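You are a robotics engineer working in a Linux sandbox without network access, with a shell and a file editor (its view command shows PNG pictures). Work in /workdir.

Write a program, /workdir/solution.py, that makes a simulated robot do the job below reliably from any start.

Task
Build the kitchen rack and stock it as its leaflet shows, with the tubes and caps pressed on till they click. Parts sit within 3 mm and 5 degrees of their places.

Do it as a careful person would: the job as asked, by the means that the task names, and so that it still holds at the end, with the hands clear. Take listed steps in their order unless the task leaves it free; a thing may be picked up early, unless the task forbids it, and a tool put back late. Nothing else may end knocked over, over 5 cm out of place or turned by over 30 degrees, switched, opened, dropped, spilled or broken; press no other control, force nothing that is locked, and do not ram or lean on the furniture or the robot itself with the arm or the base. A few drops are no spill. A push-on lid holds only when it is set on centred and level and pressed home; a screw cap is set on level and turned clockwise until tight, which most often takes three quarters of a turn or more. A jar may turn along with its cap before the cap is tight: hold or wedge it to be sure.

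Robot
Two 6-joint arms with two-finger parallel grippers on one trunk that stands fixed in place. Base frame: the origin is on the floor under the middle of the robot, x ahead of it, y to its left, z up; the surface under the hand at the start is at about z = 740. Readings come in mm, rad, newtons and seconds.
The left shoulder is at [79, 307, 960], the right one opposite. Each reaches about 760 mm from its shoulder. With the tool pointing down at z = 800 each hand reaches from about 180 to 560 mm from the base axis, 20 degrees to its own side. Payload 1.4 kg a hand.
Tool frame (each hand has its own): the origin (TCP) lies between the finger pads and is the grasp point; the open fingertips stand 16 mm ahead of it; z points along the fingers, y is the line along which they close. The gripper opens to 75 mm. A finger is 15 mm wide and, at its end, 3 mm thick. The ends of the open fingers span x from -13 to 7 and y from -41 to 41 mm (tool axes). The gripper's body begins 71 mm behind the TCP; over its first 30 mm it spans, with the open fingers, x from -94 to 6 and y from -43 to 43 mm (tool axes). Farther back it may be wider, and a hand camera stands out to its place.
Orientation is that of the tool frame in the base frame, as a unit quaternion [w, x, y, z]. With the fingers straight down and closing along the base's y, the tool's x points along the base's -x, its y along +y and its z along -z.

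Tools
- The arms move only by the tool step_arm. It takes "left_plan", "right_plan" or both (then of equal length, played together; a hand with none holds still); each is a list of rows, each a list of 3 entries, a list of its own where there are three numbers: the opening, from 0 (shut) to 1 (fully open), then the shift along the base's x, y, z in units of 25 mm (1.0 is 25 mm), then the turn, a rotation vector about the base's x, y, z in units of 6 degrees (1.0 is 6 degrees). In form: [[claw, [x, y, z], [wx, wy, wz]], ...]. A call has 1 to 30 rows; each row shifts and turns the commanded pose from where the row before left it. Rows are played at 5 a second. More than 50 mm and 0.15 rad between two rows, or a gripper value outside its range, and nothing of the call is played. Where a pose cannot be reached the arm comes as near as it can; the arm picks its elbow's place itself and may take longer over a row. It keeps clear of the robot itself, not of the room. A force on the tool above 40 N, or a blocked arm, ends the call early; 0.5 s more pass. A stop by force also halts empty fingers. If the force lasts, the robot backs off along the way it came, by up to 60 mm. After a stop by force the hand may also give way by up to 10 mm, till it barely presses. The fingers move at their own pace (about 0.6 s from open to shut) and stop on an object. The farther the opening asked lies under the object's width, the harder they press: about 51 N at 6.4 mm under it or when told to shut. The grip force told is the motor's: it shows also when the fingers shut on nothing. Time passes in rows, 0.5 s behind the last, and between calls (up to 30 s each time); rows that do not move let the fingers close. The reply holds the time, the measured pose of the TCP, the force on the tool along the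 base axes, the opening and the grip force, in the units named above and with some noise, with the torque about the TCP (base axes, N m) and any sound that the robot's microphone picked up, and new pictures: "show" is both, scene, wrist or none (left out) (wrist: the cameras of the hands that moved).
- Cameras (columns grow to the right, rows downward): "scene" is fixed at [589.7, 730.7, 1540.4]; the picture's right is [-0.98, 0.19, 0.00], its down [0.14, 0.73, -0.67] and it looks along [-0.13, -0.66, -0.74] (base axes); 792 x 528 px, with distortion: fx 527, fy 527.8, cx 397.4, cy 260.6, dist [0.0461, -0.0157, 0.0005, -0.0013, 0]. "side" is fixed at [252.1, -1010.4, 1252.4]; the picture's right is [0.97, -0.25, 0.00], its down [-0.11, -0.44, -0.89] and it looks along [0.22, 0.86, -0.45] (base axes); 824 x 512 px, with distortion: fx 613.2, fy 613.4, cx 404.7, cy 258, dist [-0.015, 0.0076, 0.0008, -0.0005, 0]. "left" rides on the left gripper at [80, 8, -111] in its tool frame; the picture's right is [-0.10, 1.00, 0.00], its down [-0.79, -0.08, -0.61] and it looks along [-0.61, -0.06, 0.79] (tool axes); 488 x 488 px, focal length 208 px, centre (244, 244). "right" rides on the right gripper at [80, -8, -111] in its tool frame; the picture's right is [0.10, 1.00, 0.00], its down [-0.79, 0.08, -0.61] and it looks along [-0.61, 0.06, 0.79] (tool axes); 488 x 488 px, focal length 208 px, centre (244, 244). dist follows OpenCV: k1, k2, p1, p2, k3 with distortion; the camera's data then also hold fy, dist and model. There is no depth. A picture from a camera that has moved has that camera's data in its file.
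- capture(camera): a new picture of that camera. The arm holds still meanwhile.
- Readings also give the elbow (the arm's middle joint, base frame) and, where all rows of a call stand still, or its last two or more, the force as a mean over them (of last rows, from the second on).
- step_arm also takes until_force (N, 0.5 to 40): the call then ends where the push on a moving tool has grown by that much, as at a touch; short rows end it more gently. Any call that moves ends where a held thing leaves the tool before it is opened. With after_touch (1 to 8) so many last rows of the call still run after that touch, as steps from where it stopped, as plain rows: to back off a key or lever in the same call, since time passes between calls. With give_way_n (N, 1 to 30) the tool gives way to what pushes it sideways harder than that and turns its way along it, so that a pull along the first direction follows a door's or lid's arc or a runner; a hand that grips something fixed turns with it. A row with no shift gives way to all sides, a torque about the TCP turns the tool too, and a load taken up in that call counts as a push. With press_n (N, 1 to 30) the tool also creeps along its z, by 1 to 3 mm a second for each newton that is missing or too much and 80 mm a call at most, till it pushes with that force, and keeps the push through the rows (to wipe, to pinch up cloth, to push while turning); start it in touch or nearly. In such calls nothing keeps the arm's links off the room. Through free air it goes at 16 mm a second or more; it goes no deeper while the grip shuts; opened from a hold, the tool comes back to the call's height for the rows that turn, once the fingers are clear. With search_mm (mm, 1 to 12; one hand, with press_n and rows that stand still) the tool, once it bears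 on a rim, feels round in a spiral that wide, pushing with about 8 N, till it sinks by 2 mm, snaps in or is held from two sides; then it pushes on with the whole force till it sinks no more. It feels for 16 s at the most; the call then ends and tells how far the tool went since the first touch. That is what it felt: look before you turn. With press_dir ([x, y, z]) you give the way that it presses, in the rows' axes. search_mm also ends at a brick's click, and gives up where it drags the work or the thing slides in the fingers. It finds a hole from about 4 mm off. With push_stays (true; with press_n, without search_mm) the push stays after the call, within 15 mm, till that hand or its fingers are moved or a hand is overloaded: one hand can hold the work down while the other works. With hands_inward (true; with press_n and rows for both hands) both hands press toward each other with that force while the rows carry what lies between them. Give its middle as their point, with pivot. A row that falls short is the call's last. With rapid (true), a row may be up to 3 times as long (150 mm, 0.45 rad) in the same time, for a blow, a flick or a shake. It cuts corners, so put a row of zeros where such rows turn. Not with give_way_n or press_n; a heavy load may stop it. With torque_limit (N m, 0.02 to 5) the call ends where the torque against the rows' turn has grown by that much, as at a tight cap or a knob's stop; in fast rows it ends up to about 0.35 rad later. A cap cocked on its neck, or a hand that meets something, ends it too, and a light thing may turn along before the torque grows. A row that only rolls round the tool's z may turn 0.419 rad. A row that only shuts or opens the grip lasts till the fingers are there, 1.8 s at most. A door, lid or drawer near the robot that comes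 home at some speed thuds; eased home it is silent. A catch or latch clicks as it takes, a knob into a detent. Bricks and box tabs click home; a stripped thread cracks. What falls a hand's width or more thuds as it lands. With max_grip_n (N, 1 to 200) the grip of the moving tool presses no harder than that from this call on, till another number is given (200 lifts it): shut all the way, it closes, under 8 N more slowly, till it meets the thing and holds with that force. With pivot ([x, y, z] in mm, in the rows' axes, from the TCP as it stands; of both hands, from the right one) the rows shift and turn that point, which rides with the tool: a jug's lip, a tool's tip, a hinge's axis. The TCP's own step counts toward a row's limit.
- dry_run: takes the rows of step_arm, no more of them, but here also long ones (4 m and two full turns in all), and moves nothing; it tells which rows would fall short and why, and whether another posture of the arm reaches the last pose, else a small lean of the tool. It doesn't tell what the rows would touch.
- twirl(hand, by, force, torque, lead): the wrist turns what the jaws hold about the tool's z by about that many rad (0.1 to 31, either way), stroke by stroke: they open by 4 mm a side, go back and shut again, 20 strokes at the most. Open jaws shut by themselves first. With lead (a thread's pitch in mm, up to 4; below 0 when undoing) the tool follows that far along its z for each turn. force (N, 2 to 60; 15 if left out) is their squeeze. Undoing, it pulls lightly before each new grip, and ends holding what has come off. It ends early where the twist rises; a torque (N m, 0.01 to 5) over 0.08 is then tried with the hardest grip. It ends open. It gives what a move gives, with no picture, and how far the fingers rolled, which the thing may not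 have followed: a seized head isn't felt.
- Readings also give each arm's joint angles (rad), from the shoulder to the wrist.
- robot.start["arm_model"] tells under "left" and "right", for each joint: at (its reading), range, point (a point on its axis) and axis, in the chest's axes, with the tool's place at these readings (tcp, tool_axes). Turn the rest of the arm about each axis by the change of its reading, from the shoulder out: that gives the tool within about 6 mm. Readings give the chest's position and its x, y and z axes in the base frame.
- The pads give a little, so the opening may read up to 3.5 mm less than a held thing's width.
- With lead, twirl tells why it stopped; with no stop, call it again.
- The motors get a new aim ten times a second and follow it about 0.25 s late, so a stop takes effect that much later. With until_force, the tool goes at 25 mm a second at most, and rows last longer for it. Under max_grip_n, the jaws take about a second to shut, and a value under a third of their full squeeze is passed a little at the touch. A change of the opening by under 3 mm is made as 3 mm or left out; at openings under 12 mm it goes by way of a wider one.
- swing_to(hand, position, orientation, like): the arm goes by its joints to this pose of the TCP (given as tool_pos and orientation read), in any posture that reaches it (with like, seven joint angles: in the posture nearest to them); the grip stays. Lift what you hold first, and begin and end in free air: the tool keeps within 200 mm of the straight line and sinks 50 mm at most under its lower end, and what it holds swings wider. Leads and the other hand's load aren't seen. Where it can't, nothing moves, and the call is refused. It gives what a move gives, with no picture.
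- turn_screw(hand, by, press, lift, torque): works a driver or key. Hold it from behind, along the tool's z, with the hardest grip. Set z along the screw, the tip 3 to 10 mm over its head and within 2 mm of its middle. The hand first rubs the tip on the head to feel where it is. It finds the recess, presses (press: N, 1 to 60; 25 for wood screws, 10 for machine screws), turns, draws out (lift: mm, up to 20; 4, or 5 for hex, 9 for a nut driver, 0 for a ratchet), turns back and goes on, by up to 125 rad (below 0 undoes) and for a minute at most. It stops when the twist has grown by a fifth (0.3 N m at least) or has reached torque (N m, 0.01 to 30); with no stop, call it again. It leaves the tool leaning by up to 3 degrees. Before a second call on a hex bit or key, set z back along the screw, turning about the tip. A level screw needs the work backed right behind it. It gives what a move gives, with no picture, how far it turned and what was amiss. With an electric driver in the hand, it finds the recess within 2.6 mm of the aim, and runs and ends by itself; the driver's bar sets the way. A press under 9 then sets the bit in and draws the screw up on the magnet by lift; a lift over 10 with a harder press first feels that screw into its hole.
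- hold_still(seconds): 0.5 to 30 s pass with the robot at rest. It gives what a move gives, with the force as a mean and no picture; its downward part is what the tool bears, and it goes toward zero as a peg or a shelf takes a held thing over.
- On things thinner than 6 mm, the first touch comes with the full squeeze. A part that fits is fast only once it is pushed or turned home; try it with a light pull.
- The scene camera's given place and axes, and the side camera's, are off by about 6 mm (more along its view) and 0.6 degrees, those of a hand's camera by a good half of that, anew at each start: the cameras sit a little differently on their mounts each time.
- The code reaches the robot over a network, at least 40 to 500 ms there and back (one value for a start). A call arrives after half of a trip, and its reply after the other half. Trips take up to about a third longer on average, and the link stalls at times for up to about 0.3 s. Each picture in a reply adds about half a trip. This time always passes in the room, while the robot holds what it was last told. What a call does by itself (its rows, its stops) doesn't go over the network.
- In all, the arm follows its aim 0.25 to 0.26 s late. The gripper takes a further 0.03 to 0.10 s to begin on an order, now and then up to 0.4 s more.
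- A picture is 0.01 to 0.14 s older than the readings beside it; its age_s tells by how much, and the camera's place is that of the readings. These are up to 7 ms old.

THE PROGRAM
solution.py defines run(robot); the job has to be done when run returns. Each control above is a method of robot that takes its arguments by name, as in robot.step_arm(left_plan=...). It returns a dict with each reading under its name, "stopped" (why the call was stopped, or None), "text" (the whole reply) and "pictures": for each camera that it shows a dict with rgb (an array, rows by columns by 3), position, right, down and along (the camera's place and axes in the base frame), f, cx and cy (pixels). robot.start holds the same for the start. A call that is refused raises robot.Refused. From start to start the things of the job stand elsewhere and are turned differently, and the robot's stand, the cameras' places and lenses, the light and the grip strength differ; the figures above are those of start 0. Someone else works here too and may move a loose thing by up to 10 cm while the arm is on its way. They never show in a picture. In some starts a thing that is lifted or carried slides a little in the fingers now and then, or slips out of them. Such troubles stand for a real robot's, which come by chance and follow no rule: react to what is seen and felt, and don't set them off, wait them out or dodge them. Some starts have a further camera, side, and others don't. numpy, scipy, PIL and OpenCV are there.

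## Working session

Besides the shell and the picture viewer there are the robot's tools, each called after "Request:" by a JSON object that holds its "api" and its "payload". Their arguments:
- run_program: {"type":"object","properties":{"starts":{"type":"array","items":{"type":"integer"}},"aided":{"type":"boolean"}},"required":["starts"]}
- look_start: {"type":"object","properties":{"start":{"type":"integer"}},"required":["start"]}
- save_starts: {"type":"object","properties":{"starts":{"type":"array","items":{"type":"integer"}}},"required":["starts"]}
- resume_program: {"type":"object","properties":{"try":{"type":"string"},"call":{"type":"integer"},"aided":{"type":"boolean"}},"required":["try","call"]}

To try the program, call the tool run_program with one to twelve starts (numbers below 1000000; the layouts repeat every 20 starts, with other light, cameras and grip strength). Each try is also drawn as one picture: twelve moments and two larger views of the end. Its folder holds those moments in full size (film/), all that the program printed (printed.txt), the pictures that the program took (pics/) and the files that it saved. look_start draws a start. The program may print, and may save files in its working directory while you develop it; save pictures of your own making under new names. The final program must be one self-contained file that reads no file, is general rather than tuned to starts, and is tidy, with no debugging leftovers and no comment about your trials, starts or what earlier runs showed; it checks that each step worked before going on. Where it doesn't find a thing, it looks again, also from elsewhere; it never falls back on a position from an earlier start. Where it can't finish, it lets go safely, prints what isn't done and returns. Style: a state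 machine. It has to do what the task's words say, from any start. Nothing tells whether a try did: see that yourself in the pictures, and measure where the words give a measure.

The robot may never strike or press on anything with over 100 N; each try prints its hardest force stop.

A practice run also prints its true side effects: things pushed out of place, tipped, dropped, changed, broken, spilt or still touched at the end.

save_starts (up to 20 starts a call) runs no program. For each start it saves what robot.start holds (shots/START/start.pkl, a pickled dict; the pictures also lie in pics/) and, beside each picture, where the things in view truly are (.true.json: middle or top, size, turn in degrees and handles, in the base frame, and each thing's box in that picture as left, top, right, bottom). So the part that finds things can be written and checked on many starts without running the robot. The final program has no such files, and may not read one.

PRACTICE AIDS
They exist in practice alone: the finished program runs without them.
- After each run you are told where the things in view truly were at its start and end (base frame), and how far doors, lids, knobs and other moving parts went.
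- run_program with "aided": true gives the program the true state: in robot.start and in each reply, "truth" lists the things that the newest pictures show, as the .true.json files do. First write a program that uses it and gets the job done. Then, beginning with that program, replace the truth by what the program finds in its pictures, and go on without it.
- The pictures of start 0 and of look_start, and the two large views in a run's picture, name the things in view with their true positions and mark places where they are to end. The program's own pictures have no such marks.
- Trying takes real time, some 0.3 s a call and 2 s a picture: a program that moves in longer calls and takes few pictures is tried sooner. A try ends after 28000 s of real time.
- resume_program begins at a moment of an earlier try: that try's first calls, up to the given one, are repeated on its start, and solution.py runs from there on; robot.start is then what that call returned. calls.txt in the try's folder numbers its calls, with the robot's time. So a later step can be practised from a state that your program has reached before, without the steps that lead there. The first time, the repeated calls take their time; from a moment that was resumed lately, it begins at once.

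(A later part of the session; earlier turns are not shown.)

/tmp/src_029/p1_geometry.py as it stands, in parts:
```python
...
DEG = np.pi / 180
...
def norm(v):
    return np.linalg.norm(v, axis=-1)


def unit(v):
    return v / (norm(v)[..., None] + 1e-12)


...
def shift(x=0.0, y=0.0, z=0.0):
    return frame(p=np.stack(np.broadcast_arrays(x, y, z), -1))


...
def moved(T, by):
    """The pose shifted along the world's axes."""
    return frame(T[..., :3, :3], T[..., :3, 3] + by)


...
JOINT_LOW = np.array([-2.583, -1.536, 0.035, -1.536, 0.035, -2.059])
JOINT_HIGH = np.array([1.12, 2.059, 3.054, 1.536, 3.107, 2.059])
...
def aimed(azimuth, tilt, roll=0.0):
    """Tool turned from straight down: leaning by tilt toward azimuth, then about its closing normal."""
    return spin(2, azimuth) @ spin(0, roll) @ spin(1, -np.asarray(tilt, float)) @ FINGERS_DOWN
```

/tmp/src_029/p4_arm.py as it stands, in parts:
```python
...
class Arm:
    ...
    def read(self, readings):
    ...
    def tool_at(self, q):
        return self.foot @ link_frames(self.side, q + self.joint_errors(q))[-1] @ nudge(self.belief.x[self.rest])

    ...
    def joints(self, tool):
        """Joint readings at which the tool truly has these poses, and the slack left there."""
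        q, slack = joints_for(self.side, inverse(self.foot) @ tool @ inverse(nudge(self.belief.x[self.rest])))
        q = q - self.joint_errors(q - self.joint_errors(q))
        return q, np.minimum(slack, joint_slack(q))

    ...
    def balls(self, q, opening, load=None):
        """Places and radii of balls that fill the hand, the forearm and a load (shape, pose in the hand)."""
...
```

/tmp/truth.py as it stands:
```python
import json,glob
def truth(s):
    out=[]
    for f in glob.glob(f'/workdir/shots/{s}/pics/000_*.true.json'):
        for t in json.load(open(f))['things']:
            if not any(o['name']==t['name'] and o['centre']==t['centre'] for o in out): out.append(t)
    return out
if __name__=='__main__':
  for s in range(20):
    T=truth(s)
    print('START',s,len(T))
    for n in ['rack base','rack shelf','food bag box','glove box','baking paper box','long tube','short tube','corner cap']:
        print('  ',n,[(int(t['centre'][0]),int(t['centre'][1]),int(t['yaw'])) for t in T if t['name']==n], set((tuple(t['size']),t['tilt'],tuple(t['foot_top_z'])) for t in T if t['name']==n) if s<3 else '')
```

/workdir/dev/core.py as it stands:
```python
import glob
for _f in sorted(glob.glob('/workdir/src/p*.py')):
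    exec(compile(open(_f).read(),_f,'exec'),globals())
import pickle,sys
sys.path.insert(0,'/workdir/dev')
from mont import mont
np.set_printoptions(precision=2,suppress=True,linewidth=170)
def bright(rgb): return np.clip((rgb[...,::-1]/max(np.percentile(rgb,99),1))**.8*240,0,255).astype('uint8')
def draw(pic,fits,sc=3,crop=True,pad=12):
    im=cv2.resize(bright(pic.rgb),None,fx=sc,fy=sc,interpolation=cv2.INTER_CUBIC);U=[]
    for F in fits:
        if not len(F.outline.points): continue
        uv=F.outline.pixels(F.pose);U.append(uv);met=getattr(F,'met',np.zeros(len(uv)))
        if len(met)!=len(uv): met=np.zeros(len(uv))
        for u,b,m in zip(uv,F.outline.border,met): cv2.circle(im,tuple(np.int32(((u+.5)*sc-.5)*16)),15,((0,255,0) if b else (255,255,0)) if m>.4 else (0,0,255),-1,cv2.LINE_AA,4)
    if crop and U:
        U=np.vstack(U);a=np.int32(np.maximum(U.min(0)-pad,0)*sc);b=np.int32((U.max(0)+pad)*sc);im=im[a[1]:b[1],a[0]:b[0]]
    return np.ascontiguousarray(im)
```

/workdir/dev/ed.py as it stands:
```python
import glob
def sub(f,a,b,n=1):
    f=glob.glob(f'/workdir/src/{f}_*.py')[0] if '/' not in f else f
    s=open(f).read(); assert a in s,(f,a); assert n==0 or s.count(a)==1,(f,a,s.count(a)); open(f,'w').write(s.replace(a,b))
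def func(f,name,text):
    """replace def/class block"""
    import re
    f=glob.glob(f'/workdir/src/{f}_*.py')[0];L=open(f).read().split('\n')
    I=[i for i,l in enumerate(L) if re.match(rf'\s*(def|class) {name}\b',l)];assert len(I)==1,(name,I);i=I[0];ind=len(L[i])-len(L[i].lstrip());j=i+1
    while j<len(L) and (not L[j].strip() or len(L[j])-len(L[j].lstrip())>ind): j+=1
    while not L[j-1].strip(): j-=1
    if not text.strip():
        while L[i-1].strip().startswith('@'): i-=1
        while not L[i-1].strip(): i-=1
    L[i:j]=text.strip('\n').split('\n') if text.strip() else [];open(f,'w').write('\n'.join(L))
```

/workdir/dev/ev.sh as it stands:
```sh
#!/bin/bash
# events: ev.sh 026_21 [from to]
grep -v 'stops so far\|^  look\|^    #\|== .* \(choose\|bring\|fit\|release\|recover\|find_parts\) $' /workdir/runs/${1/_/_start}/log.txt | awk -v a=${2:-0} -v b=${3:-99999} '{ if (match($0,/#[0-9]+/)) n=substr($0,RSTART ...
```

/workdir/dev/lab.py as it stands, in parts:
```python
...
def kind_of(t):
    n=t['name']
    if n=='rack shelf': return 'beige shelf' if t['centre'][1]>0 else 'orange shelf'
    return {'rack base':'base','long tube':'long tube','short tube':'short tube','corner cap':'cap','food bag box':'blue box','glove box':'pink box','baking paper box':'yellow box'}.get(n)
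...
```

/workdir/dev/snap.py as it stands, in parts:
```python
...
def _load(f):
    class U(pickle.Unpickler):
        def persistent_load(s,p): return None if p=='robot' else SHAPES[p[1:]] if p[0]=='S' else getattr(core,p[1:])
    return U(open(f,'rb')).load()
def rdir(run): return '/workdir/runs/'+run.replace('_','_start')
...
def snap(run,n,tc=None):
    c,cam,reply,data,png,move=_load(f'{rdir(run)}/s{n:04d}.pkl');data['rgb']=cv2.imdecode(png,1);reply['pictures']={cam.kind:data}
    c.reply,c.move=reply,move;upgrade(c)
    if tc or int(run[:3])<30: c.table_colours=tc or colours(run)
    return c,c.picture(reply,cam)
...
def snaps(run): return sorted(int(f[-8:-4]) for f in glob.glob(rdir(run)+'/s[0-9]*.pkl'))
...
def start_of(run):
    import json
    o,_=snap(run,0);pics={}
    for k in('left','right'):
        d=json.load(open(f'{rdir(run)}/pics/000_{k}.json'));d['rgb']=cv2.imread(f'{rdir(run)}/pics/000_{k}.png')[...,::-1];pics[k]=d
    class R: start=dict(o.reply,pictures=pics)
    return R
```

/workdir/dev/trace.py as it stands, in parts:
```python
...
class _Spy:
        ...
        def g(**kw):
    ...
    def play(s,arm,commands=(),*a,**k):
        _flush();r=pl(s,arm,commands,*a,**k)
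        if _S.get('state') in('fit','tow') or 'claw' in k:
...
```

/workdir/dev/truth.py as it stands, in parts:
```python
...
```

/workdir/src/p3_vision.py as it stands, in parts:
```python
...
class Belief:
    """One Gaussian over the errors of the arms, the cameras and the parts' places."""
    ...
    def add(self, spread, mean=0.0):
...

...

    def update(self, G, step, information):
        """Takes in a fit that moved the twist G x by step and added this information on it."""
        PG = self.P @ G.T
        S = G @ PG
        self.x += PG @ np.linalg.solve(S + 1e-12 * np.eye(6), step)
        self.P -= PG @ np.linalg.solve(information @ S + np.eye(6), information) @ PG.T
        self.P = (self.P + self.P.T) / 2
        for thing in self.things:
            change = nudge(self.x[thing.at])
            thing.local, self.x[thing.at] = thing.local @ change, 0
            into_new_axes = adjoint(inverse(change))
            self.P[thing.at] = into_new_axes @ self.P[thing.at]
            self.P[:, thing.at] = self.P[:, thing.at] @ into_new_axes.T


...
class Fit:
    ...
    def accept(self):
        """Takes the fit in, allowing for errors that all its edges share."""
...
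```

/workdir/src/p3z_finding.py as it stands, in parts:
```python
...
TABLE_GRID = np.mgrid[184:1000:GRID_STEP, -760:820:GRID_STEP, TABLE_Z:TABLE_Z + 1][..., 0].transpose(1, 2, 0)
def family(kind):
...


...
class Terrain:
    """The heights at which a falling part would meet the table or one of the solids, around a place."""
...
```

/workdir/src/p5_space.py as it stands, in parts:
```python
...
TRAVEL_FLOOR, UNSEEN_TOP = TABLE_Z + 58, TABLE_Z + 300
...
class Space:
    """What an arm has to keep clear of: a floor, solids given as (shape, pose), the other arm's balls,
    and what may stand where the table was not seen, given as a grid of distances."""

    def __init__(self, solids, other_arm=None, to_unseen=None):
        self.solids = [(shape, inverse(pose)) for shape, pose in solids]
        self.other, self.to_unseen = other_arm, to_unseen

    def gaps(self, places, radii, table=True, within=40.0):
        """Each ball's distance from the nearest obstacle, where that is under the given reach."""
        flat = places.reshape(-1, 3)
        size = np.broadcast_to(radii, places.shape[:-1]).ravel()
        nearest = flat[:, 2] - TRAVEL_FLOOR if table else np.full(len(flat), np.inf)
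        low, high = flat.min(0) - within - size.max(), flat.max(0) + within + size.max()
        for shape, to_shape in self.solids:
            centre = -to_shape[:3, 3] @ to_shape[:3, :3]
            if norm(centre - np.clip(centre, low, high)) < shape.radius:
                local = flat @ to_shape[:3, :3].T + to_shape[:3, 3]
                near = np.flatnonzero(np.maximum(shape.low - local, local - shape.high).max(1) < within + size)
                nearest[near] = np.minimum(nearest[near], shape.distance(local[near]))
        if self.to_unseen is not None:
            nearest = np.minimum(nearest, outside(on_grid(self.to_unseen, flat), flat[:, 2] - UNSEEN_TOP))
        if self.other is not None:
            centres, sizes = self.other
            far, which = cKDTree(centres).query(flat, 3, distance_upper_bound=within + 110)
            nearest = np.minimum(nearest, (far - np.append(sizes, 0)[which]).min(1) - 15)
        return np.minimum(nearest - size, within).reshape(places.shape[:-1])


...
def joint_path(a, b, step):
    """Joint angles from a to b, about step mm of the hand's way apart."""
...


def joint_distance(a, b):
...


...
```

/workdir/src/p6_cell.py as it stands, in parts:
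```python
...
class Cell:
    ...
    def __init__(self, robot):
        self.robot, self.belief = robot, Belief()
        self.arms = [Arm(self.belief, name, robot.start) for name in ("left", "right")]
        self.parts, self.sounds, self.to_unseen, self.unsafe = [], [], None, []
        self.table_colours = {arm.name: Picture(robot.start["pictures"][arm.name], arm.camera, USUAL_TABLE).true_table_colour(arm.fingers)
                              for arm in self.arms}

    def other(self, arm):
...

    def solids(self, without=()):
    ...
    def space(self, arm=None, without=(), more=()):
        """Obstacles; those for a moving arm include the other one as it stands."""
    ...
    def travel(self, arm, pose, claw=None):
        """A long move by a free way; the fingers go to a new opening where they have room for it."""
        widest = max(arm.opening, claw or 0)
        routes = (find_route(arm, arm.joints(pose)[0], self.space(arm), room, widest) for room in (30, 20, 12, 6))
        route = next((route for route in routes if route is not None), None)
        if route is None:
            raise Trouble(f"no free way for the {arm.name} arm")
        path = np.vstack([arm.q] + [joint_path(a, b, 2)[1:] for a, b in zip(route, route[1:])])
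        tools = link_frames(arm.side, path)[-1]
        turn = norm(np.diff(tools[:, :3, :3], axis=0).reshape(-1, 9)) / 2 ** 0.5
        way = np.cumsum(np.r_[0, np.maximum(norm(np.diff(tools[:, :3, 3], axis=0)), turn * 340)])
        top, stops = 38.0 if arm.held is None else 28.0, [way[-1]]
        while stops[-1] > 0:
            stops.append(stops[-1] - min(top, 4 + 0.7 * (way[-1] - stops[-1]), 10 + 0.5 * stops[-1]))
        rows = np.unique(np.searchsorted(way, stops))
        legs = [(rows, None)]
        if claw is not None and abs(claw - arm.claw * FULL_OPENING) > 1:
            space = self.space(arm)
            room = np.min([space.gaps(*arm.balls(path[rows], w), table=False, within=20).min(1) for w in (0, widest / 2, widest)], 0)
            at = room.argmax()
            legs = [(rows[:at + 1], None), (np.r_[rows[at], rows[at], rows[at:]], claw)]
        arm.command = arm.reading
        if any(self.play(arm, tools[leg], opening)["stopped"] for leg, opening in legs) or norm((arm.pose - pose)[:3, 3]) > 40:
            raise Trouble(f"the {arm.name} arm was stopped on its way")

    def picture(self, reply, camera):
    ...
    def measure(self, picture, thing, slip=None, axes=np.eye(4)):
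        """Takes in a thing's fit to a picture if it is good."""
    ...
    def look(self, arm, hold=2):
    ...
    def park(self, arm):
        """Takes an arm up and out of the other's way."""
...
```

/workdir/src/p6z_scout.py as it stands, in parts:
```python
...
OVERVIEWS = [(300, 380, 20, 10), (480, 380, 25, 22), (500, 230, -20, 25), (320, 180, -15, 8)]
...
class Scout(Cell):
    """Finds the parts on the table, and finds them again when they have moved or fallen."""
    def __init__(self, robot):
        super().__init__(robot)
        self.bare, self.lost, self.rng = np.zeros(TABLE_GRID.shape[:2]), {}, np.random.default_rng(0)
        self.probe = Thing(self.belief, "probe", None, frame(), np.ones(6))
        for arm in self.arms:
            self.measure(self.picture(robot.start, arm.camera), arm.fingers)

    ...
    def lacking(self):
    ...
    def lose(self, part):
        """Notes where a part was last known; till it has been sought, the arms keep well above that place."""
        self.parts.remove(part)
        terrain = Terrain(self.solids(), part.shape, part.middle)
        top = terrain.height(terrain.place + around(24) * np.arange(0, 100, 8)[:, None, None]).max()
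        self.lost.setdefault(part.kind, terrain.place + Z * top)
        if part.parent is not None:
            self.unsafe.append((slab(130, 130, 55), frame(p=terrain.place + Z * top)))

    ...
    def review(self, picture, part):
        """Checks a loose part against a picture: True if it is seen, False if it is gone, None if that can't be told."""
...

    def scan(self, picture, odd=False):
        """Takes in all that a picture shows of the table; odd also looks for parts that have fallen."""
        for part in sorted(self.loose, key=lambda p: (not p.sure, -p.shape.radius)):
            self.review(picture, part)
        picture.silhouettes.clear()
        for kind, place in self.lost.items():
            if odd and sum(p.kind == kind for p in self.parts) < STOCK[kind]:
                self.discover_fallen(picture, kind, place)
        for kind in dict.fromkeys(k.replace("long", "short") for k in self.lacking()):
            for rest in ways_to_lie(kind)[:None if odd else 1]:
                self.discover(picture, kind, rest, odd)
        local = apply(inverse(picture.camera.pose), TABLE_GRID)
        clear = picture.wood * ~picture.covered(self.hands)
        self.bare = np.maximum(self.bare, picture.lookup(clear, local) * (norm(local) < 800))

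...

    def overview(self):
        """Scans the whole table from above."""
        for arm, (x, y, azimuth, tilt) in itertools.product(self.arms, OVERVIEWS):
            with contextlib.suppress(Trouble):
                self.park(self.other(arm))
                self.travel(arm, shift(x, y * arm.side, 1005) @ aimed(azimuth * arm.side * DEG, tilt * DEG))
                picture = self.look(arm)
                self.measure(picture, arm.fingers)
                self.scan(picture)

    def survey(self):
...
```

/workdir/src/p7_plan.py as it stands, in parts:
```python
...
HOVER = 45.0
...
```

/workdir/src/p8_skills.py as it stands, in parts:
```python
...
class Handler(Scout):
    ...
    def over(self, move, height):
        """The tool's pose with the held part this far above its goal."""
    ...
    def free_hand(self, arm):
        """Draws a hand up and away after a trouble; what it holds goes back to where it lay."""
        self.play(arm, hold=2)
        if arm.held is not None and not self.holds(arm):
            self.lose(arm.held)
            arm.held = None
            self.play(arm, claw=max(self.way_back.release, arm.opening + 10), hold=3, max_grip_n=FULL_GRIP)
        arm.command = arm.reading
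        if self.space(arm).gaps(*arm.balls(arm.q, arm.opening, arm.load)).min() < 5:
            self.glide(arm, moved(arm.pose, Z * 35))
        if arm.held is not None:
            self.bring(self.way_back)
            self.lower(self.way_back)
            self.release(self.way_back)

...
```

```bash
cd /workdir/dev; grep -m 14 'look #\|==' ../runs/030_start42/log.txt | cut -c1-400; echo; grep -m 14 'look #\|==' ../runs/030_start45/log.txt | cut -c1-400; ls ../runs | wc -l; df -h /workdir | tail -1
```

```text
  look #0 l fingers q0.83 n91 s1.4 [ 1.   0.8 -3.1][-0.3 -0.   0.3] 
  look #0 r fingers q0.81 n89 s1.8 [-5.1  1.6  1.6][-0.1 -0.2  0.1] 
== #0 t0.0 look_around 
  look #3 l 
  look #5 l 
  look #7 l 
  look #9 l 
  look #12 r cap NO q0.13 n12 s3.4 | cap NO q0.90 n12 s6.7 f0.05 v1.00 | pink box NO q0.36 n75 s6.4 | pink box NO q0.88 n67 s6.8 f0.81 v0.95 | short tu NO q0.03 n27 s0.1 | short tu NO q0.95 n32 s7.0 f0.93 v0.84 | short tu NO q0.05 n47 s0.9 | short tu NO q0.17 n47 s4.0 f0.01 v1.00 | cap NO q0.05 n18 s0.5
  look #14 r pink box NO q0.70 n75 s6.2
  look #16 r base NO q0.50 n151 s7.3 | base NO q0.50 n151 s6.1 f0.74 v0.82 | yellow b NO q0.59 n66 s7.0 | yellow b NO q0.83 n62 s7.6 f0.72 v0.95 | pink box NO q0.72 n81 s6.9 | long tub NO q0.29 n23 s3.7 | long tub NO q0.30 n23 s2.6 f0.05 v0.45 | long tub NO q0.14 n35 s0.5 | long tub NO q0.21 n36 s4.0 f0.13 v1.00 | short tu NO q0.13 n48 s3.5 | short tu NO q0.34 n51 s5.7 | cap NO q0.30 n12 s3.8 | ca
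  look #18 r base NO q0.45 n96 s6.7 | pink box NO q0.37 n72 s4.4 | long tub NO q0.33 n43 s2.7 | long tub NO q0.87 n33 s5.8 | short tu NO q0.24 n30 s1.9 | short tu NO q0.84 n35 s6.9 | cap NO q0.30 n14 s2.8 | cap NO q0.07 n17 s1.5 | cap NO q0.18 n11 s0.4 | cap NO q0.91 n11 s2.9 f0.04 v1.00 | short tu NO q0.90 n24 s6.4
== #18 t50.5 find_parts 
  look #21 l base NO q0.87 n100 s6.3 | long tub NO q0.52 n54 s6.1 | cap NO q0.88 n23 s6.7
  look #23 l pink box NO q0.92 n20 s1.0 f0.53 v0.27 | short tu NO q0.78 n35 s6.0 | short tu NO q0.84 n32 s5.8 | short tu NO q0.83 n48 s5.3 | short tu NO q0.56 n24 s2.4

  look #0 l fingers q0.78 n91 s1.3 [ 2.8  1.9 -2. ][ 0.1 -0.1 -0.1] 
  look #0 r fingers q0.81 n89 s1.3 [-2.9  2.1  1.6][-0.1 -0.1  0.1] 
== #0 t0.0 look_around 
  look #3 l 
  look #5 l 
  look #7 l 
  look #9 l 
  look #12 r short tu NO q0.88 n15 s4.2 | pink box NO q0.44 n82 s5.8 | pink box NO q0.52 n82 s5.1 f0.57 v1.00 | long tub NO q0.22 n26 s4.0 | long tub NO q0.46 n11 s2.9 f0.05 v0.35 | short tu NO q0.34 n26 s6.2 | short tu NO q0.77 n26 s5.0 f0.02 v0.02 | short tu NO q0.04 n41 s0.9 | short tu NO q0.07 n41 s1.3 f0.01 v1.00
  look #14 r long tub NO q0.13 n45 s3.3 | long tub NO q0.14 n43 s2.9 f0.02 v1.00 | short tu NO q0.69 n51 s4.5
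  look #16 r base NO q0.32 n129 s5.4 | base NO q0.34 n141 s5.3 f0.33 v0.87 | yellow b NO q0.56 n69 s6.7 | yellow b NO q0.76 n67 s7.4 f0.71 v0.99 | short tu NO q0.23 n45 s2.5 | short tu NO q0.21 n47 s1.7 f0.30 v0.94 | short tu NO q0.81 n50 s2.2 f0.90 v1.00 | cap NO q0.15 n12 s4.2 | cap NO q0.21 n12 s4.8 f0.02 v1.00
  look #18 r long tub NO q0.31 n34 s3.2 | long tub NO q0.36 n31 s2.7 f0.42 v1.00 | long tub NO q0.19 n48 s1.4 | long tub NO q0.24 n45 s3.6 f0.40 v1.00 | cap NO q0.41 n16 s0.7 | cap NO q0.29 n16 s1.2 f0.09 v1.00 | cap NO q0.26 n14 s3.0 | cap NO q0.34 n13 s3.1 f0.10 v1.00 | base NO q0.39 n80 s4.8 | base NO q0.50 n77 s6.1 f0.71 v0.44 | long tub NO q0.23 n45 s2.1 | long tub NO q0.28 n46 s1.8 f0.19 v1.
== #18 t58.1 find_parts 
  look #21 l short tu NO q0.07 n38 s2.9 | short tu NO q0.11 n36 s2.0 f0.04 v0.75 | short tu NO q0.13 n58 s3.0 | short tu NO q0.19 n59 s2.0 f0.22 v1.00
  look #23 l long tub NO q0.12 n41 s3.0 | long tub NO q0.05 n32 s6.1 f0.01 v0.80
79
/dev/vda        252G   50G   32G  61% /
```

```bash
cd /workdir/dev; export OMP_NUM_THREADS=1; cat > /tmp/e.py <<'E'
from ed import *
sub('p3','''    def update(self, G, step, information):''','''    @contextlib.contextmanager
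    def on_trial(self):
        """Whatever is taken in meanwhile is forgotten again."""
        x, P, poses = self.x.copy(), self.P.copy(), [thing.local for thing in self.things]
        yield
        self.x, self.P = x, P
        for thing, pose in zip(self.things, poses):
            thing.local = pose

    def update(self, G, step, information):''')
sub('p6z','''    def scan(self, picture, odd=False):
        """Takes in all that a picture shows of the table; odd also looks for parts that have fallen."""
        for part in sorted(self.loose, key=lambda p: (not p.sure, -p.shape.radius)):
            self.review(picture, part)
''','''    def best_matches(self, picture):
        """The loose parts that together fit a picture best; one false first match would mislead a camera that is in doubt."""
        def chain(parts):
            score, matched = 0, []
            with self.belief.on_trial():
                for part in parts:
                    fit = self.fit(picture, part)
                    if fit.good and fit.quality > 0.6:
                        fit.accept()
                        score += (fit.quality - 0.4) * fit.count ** 0.5 - 0.05 * fit.surprise ** 2
                        matched.append(part)
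            return score, matched

        counts = {p: self.fit(picture, p).count for p in self.loose if norm(p.place - picture.camera.place) < 650}
        near = sorted((p for p in counts if counts[p] > 0), key=lambda p: -counts[p])
        best = (0, [])
        for first in near[:8]:
            if len(best[1]) < max(3, 0.7 * len(near)):
                best = max(best, chain([first] + [p for p in near if p is not first]), key=lambda each: each[0])
        return best[1]

    def scan(self, picture, odd=False, first=()):
        """Takes in all that a picture shows of the table; odd also looks for parts that have fallen."""
        for part in dict.fromkeys([*first, *sorted(self.loose, key=lambda p: (not p.sure, -p.shape.radius))]):
            self.review(picture, part)
''')
E
python3 /tmp/e.py; cat > ov.py <<'E'
from snap import *
from lab import truth,kind_of
import time,os
MODE=os.environ.get('M','rc');PERT=float(os.environ.get('P',0));SEED=int(os.environ.get('S',0))
for run in sys.argv[1:]:
    t0=time.process_time();N=snaps(run)[1:9];c=Scout(start_of(run));Q=[];lost=[];lo=c.lose;c.lose=lambda p:(lost.append(p.kind),lo(p))
    if 'r' in MODE and int(run[:3])<=30: N=N[:4]+N[:3:-1]
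    rng=np.random.default_rng(SEED+int(run[4:]))
    for a in c.arms: c.belief.x[a.offsets]+=rng.normal(size=6)*np.array([1,1,1,2,2,2])*DEG*PERT
    for n in N:
        o,p=snap(run,n)
        for a in c.arms: a.read(o.reply)
        a=c.arms[p.camera.kind=='right'];p=c.picture(o.reply,a.camera);c.measure(p,a.fingers);first=c.best_matches(p) if 'c' in MODE else ();Q.append(len(first));c.scan(p,first=first)
    T=[t for t in o.reply['truth'] if kind_of(t)];E=[];T=[t for n in N for t in snap(run,n)[0].reply['truth'] if kind_of(t)]
    for p in c.parts:
        d=min((np.array(t['centre'])-p.middle for t in T if family(kind_of(t))==family(p.kind)),key=norm,default=np.ones(3)*99)
        if norm(d)<45: E.append(d[:2])
    E=np.array(E);x=c.belief.x
    print(run,[k[:6] for k in c.lacking()],len(E),len(c.parts),'mean',E.mean(0).round(),'sd',E.std(0).round(1),x[c.arms[0].footing][:3].round(),*Q,'lost',len(lost),f'{time.process_time()-t0:.0f}s',flush=True)
E
ls ../runs | tr '\n' ' '; (M=r python3 ov.py 030_42 030_45 030_40 > /tmp/a.txt &  M=c python3 ov.py 030_42 030_45 030_40 > /tmp/b.txt; wait); cat /tmp/a.txt /tmp/b.txt;  M=rc python3 ov.py 030_42 030_45 030_40
```

```text
002_start7 003_start0 004_start0 005_start0 005_start1 005_start2 006_start0 007_start1 008_start1 009_start1 010_start1 011_start9 012_start9 013_start29 013_start9 014_start9 015_start9 016_start19 017_start19 018_start113 018_start139 018_start22 018_start43 018_start66 018_start88 019_start10 019_start11 019_start15 019_start16 019_start17 019_start4 019_start5 019_start8 020_start10 020_start15 020_start16 020_start8 021_start0 021_start1 022_start0 022_start1 022_start2 022_start3 023_start0 023_start1 023_start2 023_start3 024_start1 024_start2 025_start0 026_start21 026_start23 026_start28 026_start31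 027_start21 027_start28 027_start31 027_start32 027_start33 027_start34 028_start21 029_start20 029_start26 029_start28 029_start31 029_start32 029_start33 029_start34 029_start38 030_start40 030_start41 030_start42 030_start44 030_start45 030_start46 030_start47 030_start48 030_start52 030_start54 Traceback (most recent call last):
  File "/tmp/e.py", line 1, in <module>
    from ed import *
ModuleNotFoundError: No module named 'ed'
Traceback (most recent call last):
  File "/workdir/dev/ov.py", line 13, in <module>
    a=c.arms[p.camera.kind=='right'];p=c.picture(o.reply,a.camera);c.measure(p,a.fingers);first=c.best_matches(p) if 'c' in MODE else ();Q.append(len(first));c.scan(p,first=first)
                                                                                                ^^^^^^^^^^^^^^
AttributeError: 'Scout' object has no attribute 'best_matches'
Traceback (most recent call last):
  File "/workdir/dev/ov.py", line 13, in <module>
    a=c.arms[p.camera.kind=='right'];p=c.picture(o.reply,a.camera);c.measure(p,a.fingers);first=c.best_matches(p) if 'c' in MODE else ();Q.append(len(first));c.scan(p,first=first)
                                                                                                                                                              ~~~~~~^^^^^^^^^^^^^^^
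TypeError: Scout.scan() got an unexpected keyword argument 'first'
Traceback (most recent call last):
  File "/workdir/dev/ov.py", line 13, in <module>
    a=c.arms[p.camera.kind=='right'];p=c.picture(o.reply,a.camera);c.measure(p,a.fingers);first=c.best_matches(p) if 'c' in MODE else ();Q.append(len(first));c.scan(p,first=first)
                                                                                                ^^^^^^^^^^^^^^
AttributeError: 'Scout' object has no attribute 'best_matches'
```

```bash
cd /workdir/dev; export OMP_NUM_THREADS=1; python3 - < /tmp/e.py; (M=r python3 ov.py 030_42 030_45 030_40 > /tmp/a.txt &  M=c python3 ov.py 030_42 030_45 030_40 > /tmp/b.txt; wait); cat /tmp/a.txt /tmp/b.txt;  M=rc python3 ov.py 030_42 030_45 030_40
```

```text
030_42 ['orange'] 15 17 mean [-14.  -0.] sd [0.7 1.7] [-0.  1.  2.] 0 0 0 0 0 0 0 0 lost 0 15s
030_45 ['blue b'] 16 18 mean [ 4. -5.] sd [3.5 2.5] [2. 2. 3.] 0 0 0 0 0 0 0 0 lost 1 15s
030_40 ['short '] 15 17 mean [2. 5.] sd [1.2 2. ] [-1.  2.  2.] 0 0 0 0 0 0 0 0 lost 0 17s
030_42 ['orange', 'beige ', 'short '] 15 17 mean [-14.   0.] sd [1.7 1.7] [1. 2. 2.] 0 4 5 10 6 2 8 10 lost 0 23s
030_45 ['blue b'] 16 18 mean [ 4. -5.] sd [3.5 2.9] [2. 2. 3.] 0 5 3 13 4 1 8 12 lost 1 20s
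030_40 ['long t', 'short '] 15 17 mean [2. 5.] sd [1.6 2.3] [0. 3. 2.] 0 2 4 8 4 6 10 13 lost 0 23s
030_42 ['orange', 'beige '] 15 17 mean [-14.  -1.] sd [0.8 1.9] [-1.  1.  2.] 0 4 5 10 10 8 2 6 lost 0 24s
030_45 ['blue b'] 16 18 mean [ 5. -5.] sd [3.5 2.7] [2. 2. 3.] 0 5 3 13 9 6 2 5 lost 1 20s
030_40 ['long t', 'short '] 15 17 mean [2. 5.] sd [1.2 2. ] [-0.  2.  2.] 0 2 4 8 9 9 6 8 lost 0 26s
```

```bash
cd /workdir/dev; export OMP_NUM_THREADS=1; R="030_41 030_42 030_44 030_45 030_46 030_47 030_48 030_52 030_54 029_20 029_26 029_28 029_31 029_33 029_38"; (M=r P=1 python3 ov.py $R > /tmp/a.txt 2>&1 &  M=rc P=1 python3 ov.py $R > /tmp/b.txt 2>&1; wait); cut -c1-150 /tmp/a.txt; echo; cut -c1-150 /tmp/b.txt
```

```text
030_41 ['long t', 'short '] 17 18 mean [  7. -10.] sd [ 8.5 14.2] [3. 5. 3.] 0 0 0 0 0 0 0 0 lost 0 19s
030_42 ['beige ', 'short '] 16 18 mean [-17.   6.] sd [2.9 3.7] [2. 3. 7.] 0 0 0 0 0 0 0 0 lost 0 16s
030_44 ['pink b', 'short '] 16 18 mean [4. 2.] sd [1.6 2.9] [1. 4. 1.] 0 0 0 0 0 0 0 0 lost 0 18s
030_45 ['orange', 'blue b'] 16 18 mean [ 5. -8.] sd [4.9 3.2] [1. 2. 2.] 0 0 0 0 0 0 0 0 lost 1 15s
030_46 ['long t'] 16 18 mean [4. 3.] sd [3.4 3.1] [-5.  2.  1.] 0 0 0 0 0 0 0 0 lost 1 17s
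030_47 ['long t'] 16 18 mean [-1. -3.] sd [2.3 2.9] [0. 2. 2.] 0 0 0 0 0 0 0 0 lost 1 19s
030_48 ['short '] 16 18 mean [-0. -4.] sd [3.7 3.6] [ 0.  3. -0.] 0 0 0 0 0 0 0 0 lost 0 17s
030_52 ['orange'] 15 17 mean [-0. -4.] sd [2.5 4.6] [-1.  3.  2.] 0 0 0 0 0 0 0 0 lost 0 16s
030_54 ['cap', 'short '] 16 18 mean [7. 5.] sd [2.  2.3] [-3. -0.  1.] 0 0 0 0 0 0 0 0 lost 0 15s
029_20 ['short '] 16 18 mean [2. 5.] sd [1.4 2.1] [-0.  1.  5.] 0 0 0 0 0 0 0 0 lost 0 14s
029_26 ['orange', 'long t'] 15 17 mean [ 8. -2.] sd [2.  1.5] [-8.  2.  1.] 0 0 0 0 0 0 0 0 lost 0 12s
029_28 ['short '] 16 18 mean [-1. -3.] sd [3.3 2.9] [0. 1. 1.] 0 0 0 0 0 0 0 0 lost 0 12s
029_31 ['orange', 'long t'] 16 18 mean [ 6. -4.] sd [1.2 3.4] [-6.  4.  4.] 0 0 0 0 0 0 0 0 lost 0 14s
029_33 ['long t', 'short '] 16 18 mean [-5.  6.] sd [3.4 3. ] [-5.  3.  2.] 0 0 0 0 0 0 0 0 lost 0 12s
029_38 [] 16 18 mean [2. 2.] sd [0.8 2. ] [6. 1. 1.] 0 0 0 0 0 0 0 0 lost 0 11s

030_41 ['long t', 'short '] 17 18 mean [  7. -10.] sd [ 8.4 14.2] [3. 4. 3.] 0 6 3 10 10 4 3 5 lost 0 23s
030_42 ['beige '] 16 18 mean [-16.   7.] sd [2.6 3.7] [2. 4. 8.] 0 4 5 10 11 8 3 6 lost 0 22s
030_44 ['pink b'] 16 18 mean [3. 1.] sd [1.6 2.6] [1. 3. 1.] 0 2 4 8 11 7 3 9 lost 0 25s
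030_45 ['blue b'] 16 18 mean [ 5. -8.] sd [4.9 3. ] [1. 2. 2.] 0 5 3 12 10 6 2 5 lost 1 18s
030_46 ['long t'] 16 18 mean [4. 3.] sd [3.4 3.2] [-5.  2.  1.] 0 6 6 9 10 8 3 7 lost 1 19s
030_47 ['long t'] 16 18 mean [ 1. -3.] sd [3.  3.3] [0. 3. 2.] 0 4 4 9 11 4 2 7 lost 1 20s
030_48 ['orange', 'short '] 16 18 mean [-0. -3.] sd [3.4 2.6] [ 1.  2. -0.] 0 7 6 13 7 5 3 5 lost 0 19s
030_52 ['orange'] 15 17 mean [-0. -3.] sd [1.7 3.4] [-1.  2.  2.] 0 4 6 8 10 7 4 7 lost 0 17s
030_54 ['blue b', 'cap'] 16 18 mean [7. 6.] sd [2.5 2.2] [-2. -2.  2.] 0 2 4 9 10 9 4 7 lost 0 16s
029_20 ['short '] 15 17 mean [2. 5.] sd [1.  1.9] [-0.  1.  5.] 0 2 4 8 10 9 6 7 lost 0 17s
029_26 ['long t'] 16 18 mean [ 9. -1.] sd [1.3 2.2] [-7.  1.  0.] 0 6 6 9 9 5 3 8 lost 0 17s
029_28 ['short '] 16 18 mean [-1. -3.] sd [3.3 3. ] [-0.  1.  1.] 0 7 9 11 7 6 5 6 lost 0 15s
029_31 ['orange', 'long t'] 16 18 mean [ 6. -4.] sd [1.2 3.3] [-6.  4.  4.] 0 4 5 9 10 8 2 6 lost 0 14s
029_33 ['long t', 'short '] 16 18 mean [-6.  6.] sd [3.1 2.6] [-5.  3.  2.] 0 6 8 11 11 8 2 4 lost 0 13s
029_38 [] 16 18 mean [2. 2.] sd [0.9 2.1] [5. 1. 1.] 0 3 4 10 11 10 7 9 lost 0 15s
```

```bash
cd /workdir/dev; export OMP_NUM_THREADS=1; grep -n 'find_route\|TRAVEL_FLOOR\|table=\|\.gaps(' ../src/p7*.py | cut -c1-200; grep -n '^[A-Z_, ]* = ' ../src/p1*.py ../src/p2*.py ../src/p7*.py | cut -c1-170; ./ev.sh 030_40 0 9999 200 | grep -n -i 'stop\|!!' | head
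```

```text
../src/p7_plan.py:119:        from_stand = Space([(ROBOT_STAND, frame())]).gaps(*arm.balls(pressed, width), table=False).min(1)
../src/p7_plan.py:127:        room = space.gaps(np.concatenate([on_the_way, shut[None]]), radii, table=False, within=22).min(0) + 6 * tip
../src/p7_plan.py:129:        own = target.gaps(places, radii, table=False, within=5)
../src/p7z_planner.py:75:        gaps = np.minimum(space.gaps(places, radii, table=False, within=25), places[..., 2] - radii - TABLE_Z) + 6 * tip
../src/p7z_planner.py:77:            gaps *= Space([(part.shape, part.pose)]).gaps(places, radii, table=False, within=5) + 9 * tip * hooked[able, None] > 0.5
../src/p1_geometry.py:21:X, Y, Z = np.eye(3)
../src/p1_geometry.py:22:DEG = np.pi / 180
../src/p1_geometry.py:23:TABLE_Z = 740.0
../src/p1_geometry.py:37:    T = np.zeros(np.broadcast_shapes(R.shape[:-2], p.shape[:-1]) + (4, 4))
../src/p1_geometry.py:49:    T = np.zeros(angle.shape + (4, 4))
../src/p1_geometry.py:58:    R = np.swapaxes(T[..., :3, :3], -1, -2)
../src/p1_geometry.py:104:JOINT_LOW = np.array([-2.583, -1.536, 0.035, -1.536, 0.035, -2.059])
../src/p1_geometry.py:105:JOINT_HIGH = np.array([1.12, 2.059, 3.054, 1.536, 3.107, 2.059])
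../src/p1_geometry.py:106:JOINT_STIFFNESS = np.array([300, 320, 300, 15, 15, 15]) * 1000.0
../src/p1_geometry.py:107:UPPER_ARM, FOREARM, WRIST_DROP = 264.0, (245.0, 60.0), 74.0
../src/p1_geometry.py:108:FINGERS_DOWN = frame(np.diag([-1.0, 1, -1]))
../src/p1_geometry.py:109:WRIST_TO_TOOL = FINGERS_DOWN @ shift(44, 0, 166.3)
../src/p1_geometry.py:135:    M = spin(2, -swing) @ wrist
../src/p2_shapes.py:3:TRAY_HALF, TRAY_CORNER, TRAY_WALL, TRAY_FLOOR, TRAY_RIM = (115.0, 75.0), 14.0, 2.5, 4.0, 18.0
../src/p2_shapes.py:4:PEGS = np.array([[97.0, 57, 0], [-97, 57, 0], [-97, -57, 0], [97, -57, 0]])
../src/p2_shapes.py:5:PEG_RADIUS, PEG_TOP, COLLAR_RADIUS = 7.6, 32.0, 12.0
../src/p2_shapes.py:6:BASE_PADS, SHELF_FEET = 3.0, 12.0
../src/p2_shapes.py:7:TUBE_RADIUS, TUBE_BORE = 11.0, 8.0
../src/p2_shapes.py:8:CAP_RADIUS, CAP_HEIGHT = 12.0, 21.0
../src/p2_shapes.py:9:BOX_LENGTH, BOX_WIDTH = 180.0, 56.0
../src/p2_shapes.py:10:FULL_OPENING, FINGERTIP = 75.0, 16.0
../src/p2_shapes.py:13:USUAL_TABLE = (0.17, -0.3)
../src/p2_shapes.py:14:GREEN = [(-0.58, 0.08, 0.24, 0.16)]
../src/p2_shapes.py:15:BEIGE = [(-0.13, 0.14, 0.06, 0.07)]
../src/p2_shapes.py:16:ORANGE = [(0.50, -0.60, 0.17, 0.30)]
../src/p2_shapes.py:17:STEEL = [(-0.17, 0.27, 0.09, 0.14)]
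../src/p2_shapes.py:18:BLUE = [(-0.65, 0.65, 0.30, 0.22), (-0.16, 0.25, 0.08, 0.10)]
../src/p2_shapes.py:19:PINK = [(0.22, 0.34, 0.14, 0.13), (0.60, 0.40, 0.30, 0.20)]
../src/p2_shapes.py:20:WOOD = [(0.0, 0.0, 0.09, 0.12)]
../src/p2_shapes.py:21:YELLOW = [(0.04, -0.90, 0.12, 0.35), (0.22, -0.30, 0.12, 0.16)]
../src/p2_shapes.py:200:FINGER = [(16, -4.7, 7, 2.8), (2, -17.1, 7, 5.4), (-6, -22.2, 7, 6.6), (-20, -31.4, 7, 11.4), (-35, -48, 7, 18),
../src/p2_shapes.py:202:HAND_BODY = [block((-94, 6), (-43, 43), (-90, -71)), block((-94, 7), (-43, 43), (-71, -58)),
../src/p2_shapes.py:230:FINGER_BALLS = finger_balls()
../src/p2_shapes.py:231:PALM_BALLS = np.array(lattice(np.linspace(-82, -6, 4), (-31, 0, 31), [-76], 13) + lattice([-44], [0], (-108, -138, -168), 31)
../src/p2_shapes.py:233:CAMERA_BALL = np.array([88.0, 8, -121, 16])
../src/p2_shapes.py:234:FOREARM_BALLS = np.array(lattice(np.linspace(0, FOREARM[0], 6), [0], [FOREARM[1]], 42))
../src/p2_shapes.py:235:WRIST_BALLS = np.array([[40.0, 0, -30, 28], [62, 0, -WRIST_DROP, 38]])
../src/p2_shapes.py:244:SHAPES = {"base": tray_shape(GREEN, BASE_PADS), "beige shelf": tray_shape(BEIGE, SHELF_FEET),
../src/p7_plan.py:3:HOVER = 45.0
../src/p7_plan.py:5:LEAST_SLACK = 7.0
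../src/p7_plan.py:6:HALF_TURN = spin(2, np.array([0, np.pi]))
../src/p7_plan.py:7:FIRM_PRESS, MOST_LEAD = 38, 105
../src/p7_plan.py:10:STEPS = [("long tube", "base", PEGS + 60.5 * Z), ("blue box", "base", [TRAY_FLOOR * Z]), ("beige shelf", "base", [103 * Z]),
../src/p7_plan.py:108:GRIPS = {kind: Grips(kind) for kind in SHAPES}
../src/p7z_planner.py:5:FINGERTIP_POINT = np.array([1, 0, FINGERTIP])
../src/p7z_planner.py:6:HARD = 13
26: ?? #636 stopped in row 18 (left hand): the force on the tool passed its limit at 46 N (the readings are from after the stop); the commanded pose is n
27: !! #636 stopped in row 18 (left hand): the force on the tool passed its limit at 46 N (the readings are from after the stop); the commanded pose is n
28:take: the left arm was stopped on its way
30: ?? #639 stopped in row 7 (left hand): the force on the tool passed its limit at 47 N (the readings are from after the stop); the commanded pose is no
31: !! #639 stopped in row 7 (left hand): the force on the tool passed its limit at 47 N (the readings are from after the stop); the commanded pose is no
32:take: the left arm was stopped on its way
```

```bash
cd /workdir/dev; export OMP_NUM_THREADS=1; grep -n 'table=False' ../src/*.py | wc -l; sed -i 's/, table=False//' ../src/*.py *.py; python3 - <<'E'
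from ed import *
sub('p5','def gaps(self, places, radii, table=True, within=40.0):','def gaps(self, places, radii, within=40.0):')
sub('p5','nearest = flat[:, 2] - TRAVEL_FLOOR if table else np.full(len(flat), np.inf)','nearest = np.full(len(flat), np.inf)')
sub('p5','"""What an arm has to keep clear of: a floor, solids given','"""What an arm has to keep clear of: solids given')
func('p5','find_route','''
def waypoints(arm, goal, rng):
    """Joint angles worth passing through: above and around both ends of a way, and with the arm drawn up between them."""
    nodes = []
    for end in (arm.q, goal):
        tool = arm.tool_at(end)
        inward = -unit((tool[:3, 3] - (60, 300 * arm.side, 0)) * (1, 1, 0))
        steps = [Z * up + inward * back for up, back in ((40, 0), (90, 20), (150, 50), (220, 110), (50, 70), (110, 140))]
        steps += [-80 * tool[:3, 2], 100 * Z, 170 * Z, *rng.uniform((-110, -110, 10), (110, 110, 220), (8, 3))]
        q, slack = arm.joints(moved(tool[None], np.array(steps)))
        nodes += list(q[slack > 3])
    for _ in range(30):
        high = arm.q + rng.uniform(-0.2, 1.2, 6) * (goal - arm.q)
        high[1:3] = rng.uniform(-0.3, 0.8), rng.uniform(1.5, 2.3)
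        high[3] = rng.uniform(-0.3, 0.1) + (arm.q[1:4].sum() + goal[1:4].sum()) / 2 - high[1:3].sum()
        nodes.append(np.clip(high, JOINT_LOW + 0.05, JOINT_HIGH - 0.05))
    return np.array(nodes)


def find_route(arm, goal, space, room, opening, rng):
    """Joint angles to pass from where the arm is to the goal, with this much room but near the ends; or None."""
    def gaps(path):
        places, radii = arm.balls(path, opening, arm.load)
        return np.c_[space.gaps(places, radii), places[..., 2] - radii - TRAVEL_FLOOR]

    def free(path):
        way = np.array([joint_distance(path, end) for end in ends])
        need = np.minimum((at_ends[:, None] - 2 + room / 250 * way[..., None]).min(0), room)
        leans = upright and (arm.tool_at(path) @ arm.held.local)[:, 2, 2] < np.cos(40 * DEG)
        return (gaps(path) > need).all(1) & ~np.array(leans)

    ends, between = np.array([arm.q, goal]), waypoints(arm, goal, rng)
    at_ends, upright = gaps(ends), arm.held is not None and arm.held.shape.radius > 80
    nodes = np.vstack([ends, between[free(between)]])
    cost, checked = joint_distance(nodes[:, None], nodes) + 60, set()
    for _ in range(300):
        length, before = dijkstra(cost, False, 1, return_predecessors=True)
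        if length[0] > 1e5:
            break
        way = [0]
        while way[-1] != 1:
            way.append(before[way[-1]])
        for leg in zip(way, way[1:]):
            if leg not in checked and not free(joint_path(*nodes[list(leg)], 14)).all():
                cost[leg] = cost[leg[::-1]] = 1e6
                break
            checked.add(leg)
        else:
            return nodes[way]
    return None
''')
sub('p6','''        routes = (find_route(arm, arm.joints(pose)[0], self.space(arm), room, widest) for room in (30, 20, 12, 6))
        route = next((route for route in routes if route is not None), None)
        if route is None:
''','''        for room in (32, 32, 24, 24, 17, 17, 11):
            route = find_route(arm, arm.joints(pose)[0], self.space(arm), room, widest, self.rng)
            if route is not None:
                break
        else:
''')
sub('p6','top, stops = 38.0 if arm.held is None else 28.0, [way[-1]]','top, stops = min(38.0 if arm.held is None else 28.0, 1.2 * room), [way[-1]]')
sub('p6','self.robot, self.belief = robot, Belief()','self.robot, self.belief, self.rng = robot, Belief(), np.random.default_rng(0)')
sub('p6z','self.bare, self.lost, self.rng = np.zeros(TABLE_GRID.shape[:2]), {}, np.random.default_rng(0)','self.bare, self.lost = np.zeros(TABLE_GRID.shape[:2]), {}')
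sub('p8','''        if self.space(arm).gaps(*arm.balls(arm.q, arm.opening, arm.load)).min() < 5:''','''        places, radii = arm.balls(arm.q, arm.opening, arm.load)
        if self.space(arm).gaps(places, radii).min() < 5 or (places[:, 2] - radii).min() < TRAVEL_FLOOR:''')
E
cat > rt.py <<'E'
from snap import *
from snap import _load
import time,collections
R=collections.Counter();t0=time.process_time()
for run in sys.argv[1:]:
  for f in sorted(glob.glob(rdir(run)+'/ck*_take.pkl')+glob.glob(rdir(run)+'/ck*_bring.pkl')):
    job,st,n=_load(f);c,m=job.cell,job.move;arm=m.arm;o=c.other(arm);o.q=o.joints(o.berth)[0]
    pose=moved(m.part.pose@m.hold,Z*HOVER) if st=='take' else c.over(m,HOVER);w=max(arm.opening,m.opening*(st=='take'));sp=c.space(arm);t1=time.process_time()
    for room in (32,32,24,24,17,17,11):
        r=find_route(arm,arm.joints(pose)[0],sp,room,w,c.rng)
        if r is not None: break
    R[room if r is not None else 0]+=1
    if r is None: print(run,n,st,m.part.kind,'NONE');continue
    P=np.vstack([joint_path(a,b,8) for a,b in zip(r,r[1:])]);g=sp.gaps(*arm.balls(P,w,arm.load)).min(1);e=np.minimum(joint_distance(P,r[0]),joint_distance(P,r[-1]))
    L=joint_distance(r[1:],r[:-1]).sum()
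    if room<24 or g.min()<6 or (e>100).any() and g[e>100].min()<15: print(run,n,st,m.part.kind,'room',room,'nodes',len(r),f'L {L:.0f}/{joint_distance(r[0],r[-1]):.0f} ends {g[0]:.0f} {g[-1]:.0f} min {g.min():.0f} mid {g[e>100].min() if (e>100).any() else 99:.0f} {time.process_time()-t1:.1f}s')
print(R,time.process_time()-t0)
E
(python3 rt.py 030_40 030_41 030_42 030_44 > /tmp/a.txt 2>&1 & python3 rt.py 030_46 030_47 030_48 030_52 030_54 > /tmp/b.txt 2>&1; wait); cat /tmp/a.txt /tmp/b.txt | cut -c1-150 | tail -70
```

```text
9
030_40 317 bring blue box room 17 nodes 5 L 527/381 ends 27 19 min 17 mid 17 4.5s
030_40 524 bring pink box room 17 nodes 3 L 920/658 ends 40 19 min 17 mid 19 5.1s
030_41 263 bring blue box room 17 nodes 5 L 713/536 ends 23 19 min 19 mid 26 5.1s
030_41 483 bring pink box room 17 nodes 4 L 1150/568 ends 40 19 min 18 mid 21 2.8s
030_41 522 bring pink box room 17 nodes 4 L 886/709 ends 16 39 min 16 mid 24 2.2s
030_41 537 bring pink box room 17 nodes 4 L 924/716 ends 40 19 min 18 mid 25 4.3s
030_41 717 take yellow box room 11 nodes 5 L 888/680 ends 38 17 min 12 mid 12 2.6s
030_42 177 take long tube room 32 nodes 4 L 524/371 ends 2 32 min 2 mid 26 0.1s
030_42 432 bring blue box room 17 nodes 5 L 1030/873 ends 40 19 min 19 mid 22 3.7s
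030_42 681 bring pink box room 17 nodes 5 L 626/427 ends 40 18 min 18 mid 19 5.6s
030_44 338 bring blue box room 17 nodes 5 L 564/394 ends 40 19 min 18 mid 18 2.7s
030_44 591 bring pink box room 17 nodes 4 L 917/723 ends 40 19 min 18 mid 32 5.6s
030_44 616 bring pink box room 17 nodes 5 L 954/760 ends 18 40 min 18 mid 39 2.9s
030_44 632 bring pink box room 17 nodes 4 L 932/759 ends 40 19 min 18 mid 38 4.9s
Counter({32: 171, 17: 12, 24: 7, 11: 1}) 86.65486784299999
030_46 241 take long tube room 17 nodes 4 L 844/685 ends 9 32 min 9 mid 20 1.4s
030_46 287 bring blue box room 17 nodes 3 L 756/571 ends 17 19 min 17 mid 30 3.4s
030_46 519 bring pink box room 17 nodes 4 L 1161/889 ends 39 19 min 17 mid 21 3.5s
030_47 244 bring blue box room 17 nodes 3 L 884/558 ends 38 19 min 17 mid 21 3.5s
030_47 533 bring pink box room 17 nodes 4 L 1056/529 ends 40 19 min 17 mid 27 4.4s
030_48 331 bring blue box room 17 nodes 4 L 540/274 ends 40 19 min 17 mid 23 3.3s
030_48 622 bring pink box room 17 nodes 4 L 737/352 ends 40 19 min 18 mid 25 3.1s
030_52 329 bring blue box room 17 nodes 4 L 1067/887 ends 40 19 min 17 mid 29 5.2s
030_52 547 bring pink box room 17 nodes 4 L 868/531 ends 20 19 min 17 mid 39 4.4s
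030_54 298 bring blue box room 17 nodes 4 L 1032/834 ends 32 19 min 17 mid 38 4.6s
030_54 514 bring pink box room 17 nodes 4 L 1101/909 ends 40 19 min 19 mid 34 5.4s
Counter({32: 218, 17: 11, 24: 7}) 89.735708049
```

```bash
cd /workdir/dev; export OMP_NUM_THREADS=1; python3 - <<'E'
from ed import *
sub('p5','''        need = np.minimum((at_ends[:, None] - 2 + room / 250 * way[..., None]).min(0), room)
''','''        way = np.maximum(way[..., None] - 150 * (at_ends[:, None] > 15), 0)
        need = np.minimum((at_ends[:, None] - 2 + room / 250 * way).min(0), room)
''')
sub('p6z','''        """Scans the whole table from above."""
        for arm, (x, y, azimuth, tilt) in itertools.product(self.arms, OVERVIEWS):
            with contextlib.suppress(Trouble):
                self.park(self.other(arm))
                self.travel(arm, shift(x, y * arm.side, 1005) @ aimed(azimuth * arm.side * DEG, tilt * DEG))
                picture = self.look(arm)
                self.measure(picture, arm.fingers)
                self.scan(picture)
''','''        """Scans the whole table from above, from one arm's end to the other's; False if the pictures disagree."""
        self.play(first, hold=1)
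        for arm, views in (first, OVERVIEWS), (self.other(first), OVERVIEWS[::-1]):
            for x, y, azimuth, tilt in views:
                with contextlib.suppress(Trouble):
                    self.park(self.other(arm))
                    self.travel(arm, shift(x, y * arm.side, 1005) @ aimed(azimuth * arm.side * DEG, tilt * DEG))
                    picture = self.look(arm)
                    self.measure(picture, arm.fingers)
                    self.scan(picture, first=self.best_matches(picture))
        return self.losses <= 3
''')
sub('p6z','def overview(self):','def overview(self, first):')
sub('p6z','self.bare, self.lost = np.zeros(TABLE_GRID.shape[:2]), {}','self.bare, self.lost, self.losses = np.zeros(TABLE_GRID.shape[:2]), {}, 0')
sub('p6z','''        self.parts.remove(part)
        terrain = Terrain(self.solids(), part.shape, part.middle)
''','''        self.parts.remove(part)
        self.losses += 1
        terrain = Terrain(self.solids(), part.shape, part.middle)
''')
E
(python3 rt.py 030_40 030_41 > /tmp/a.txt 2>&1 & python3 rt.py 030_46 030_47  > /tmp/b.txt 2>&1; wait); cat /tmp/a.txt /tmp/b.txt | cut -c1-150 | tail -70;  ./ev.sh 030_42 85 135; ./ev.sh 030_42 300 345
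```

```text
030_41 717 take yellow box room 11 nodes 5 L 888/680 ends 38 17 min 12 mid 12 2.0s
Counter({32: 87, 24: 3, 11: 1}) 24.60545622
030_46 241 take long tube room 17 nodes 4 L 844/685 ends 9 32 min 9 mid 20 1.4s
Counter({32: 90, 17: 1, 24: 1}) 23.478721511
#115 base left cost 1 from [573 55 743] to [370 40 743] table grip 35 open 20/20 sl 70 41
#317 beige shelf left cost 13 from [761 466 752] to [344 416 752] table grip 62 open 20/20 sl 26 98
 ?? #323 stopped in row 4 (left hand): the force on the tool passed its limit at 40 N (the readings are from after the stop); the commanded pose is no
 !! #323 stopped in row 4 (left hand): the force on the tool passed its limit at 40 N (the readings are from after the stop); the commanded pose is no
take: the left hand met something
#326 beige shelf left cost 17 from [760 466 752] to [344 416 752] table grip 62 open 20/20 sl 26 97
 ?? #332 stopped in row 3 (left hand): the force on the tool passed its limit at 47 N (the readings are from after the stop); the commanded pose is no
 !! #332 stopped in row 3 (left hand): the force on the tool passed its limit at 47 N (the readings are from after the stop); the commanded pose is no
 ?? #334 stopped in row 2 (left hand): the force on the tool passed its limit at 47 N (the readings are from after the stop); the commanded pose is no
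 !! #334 stopped in row 2 (left hand): the force on the tool passed its limit at 47 N (the readings are from after the stop); the commanded pose is no
take: the grip on the beige shelf failed
#345 tow beige shelf left [760 466 754] way [9 -28 0] z [0, 0, -0]
```

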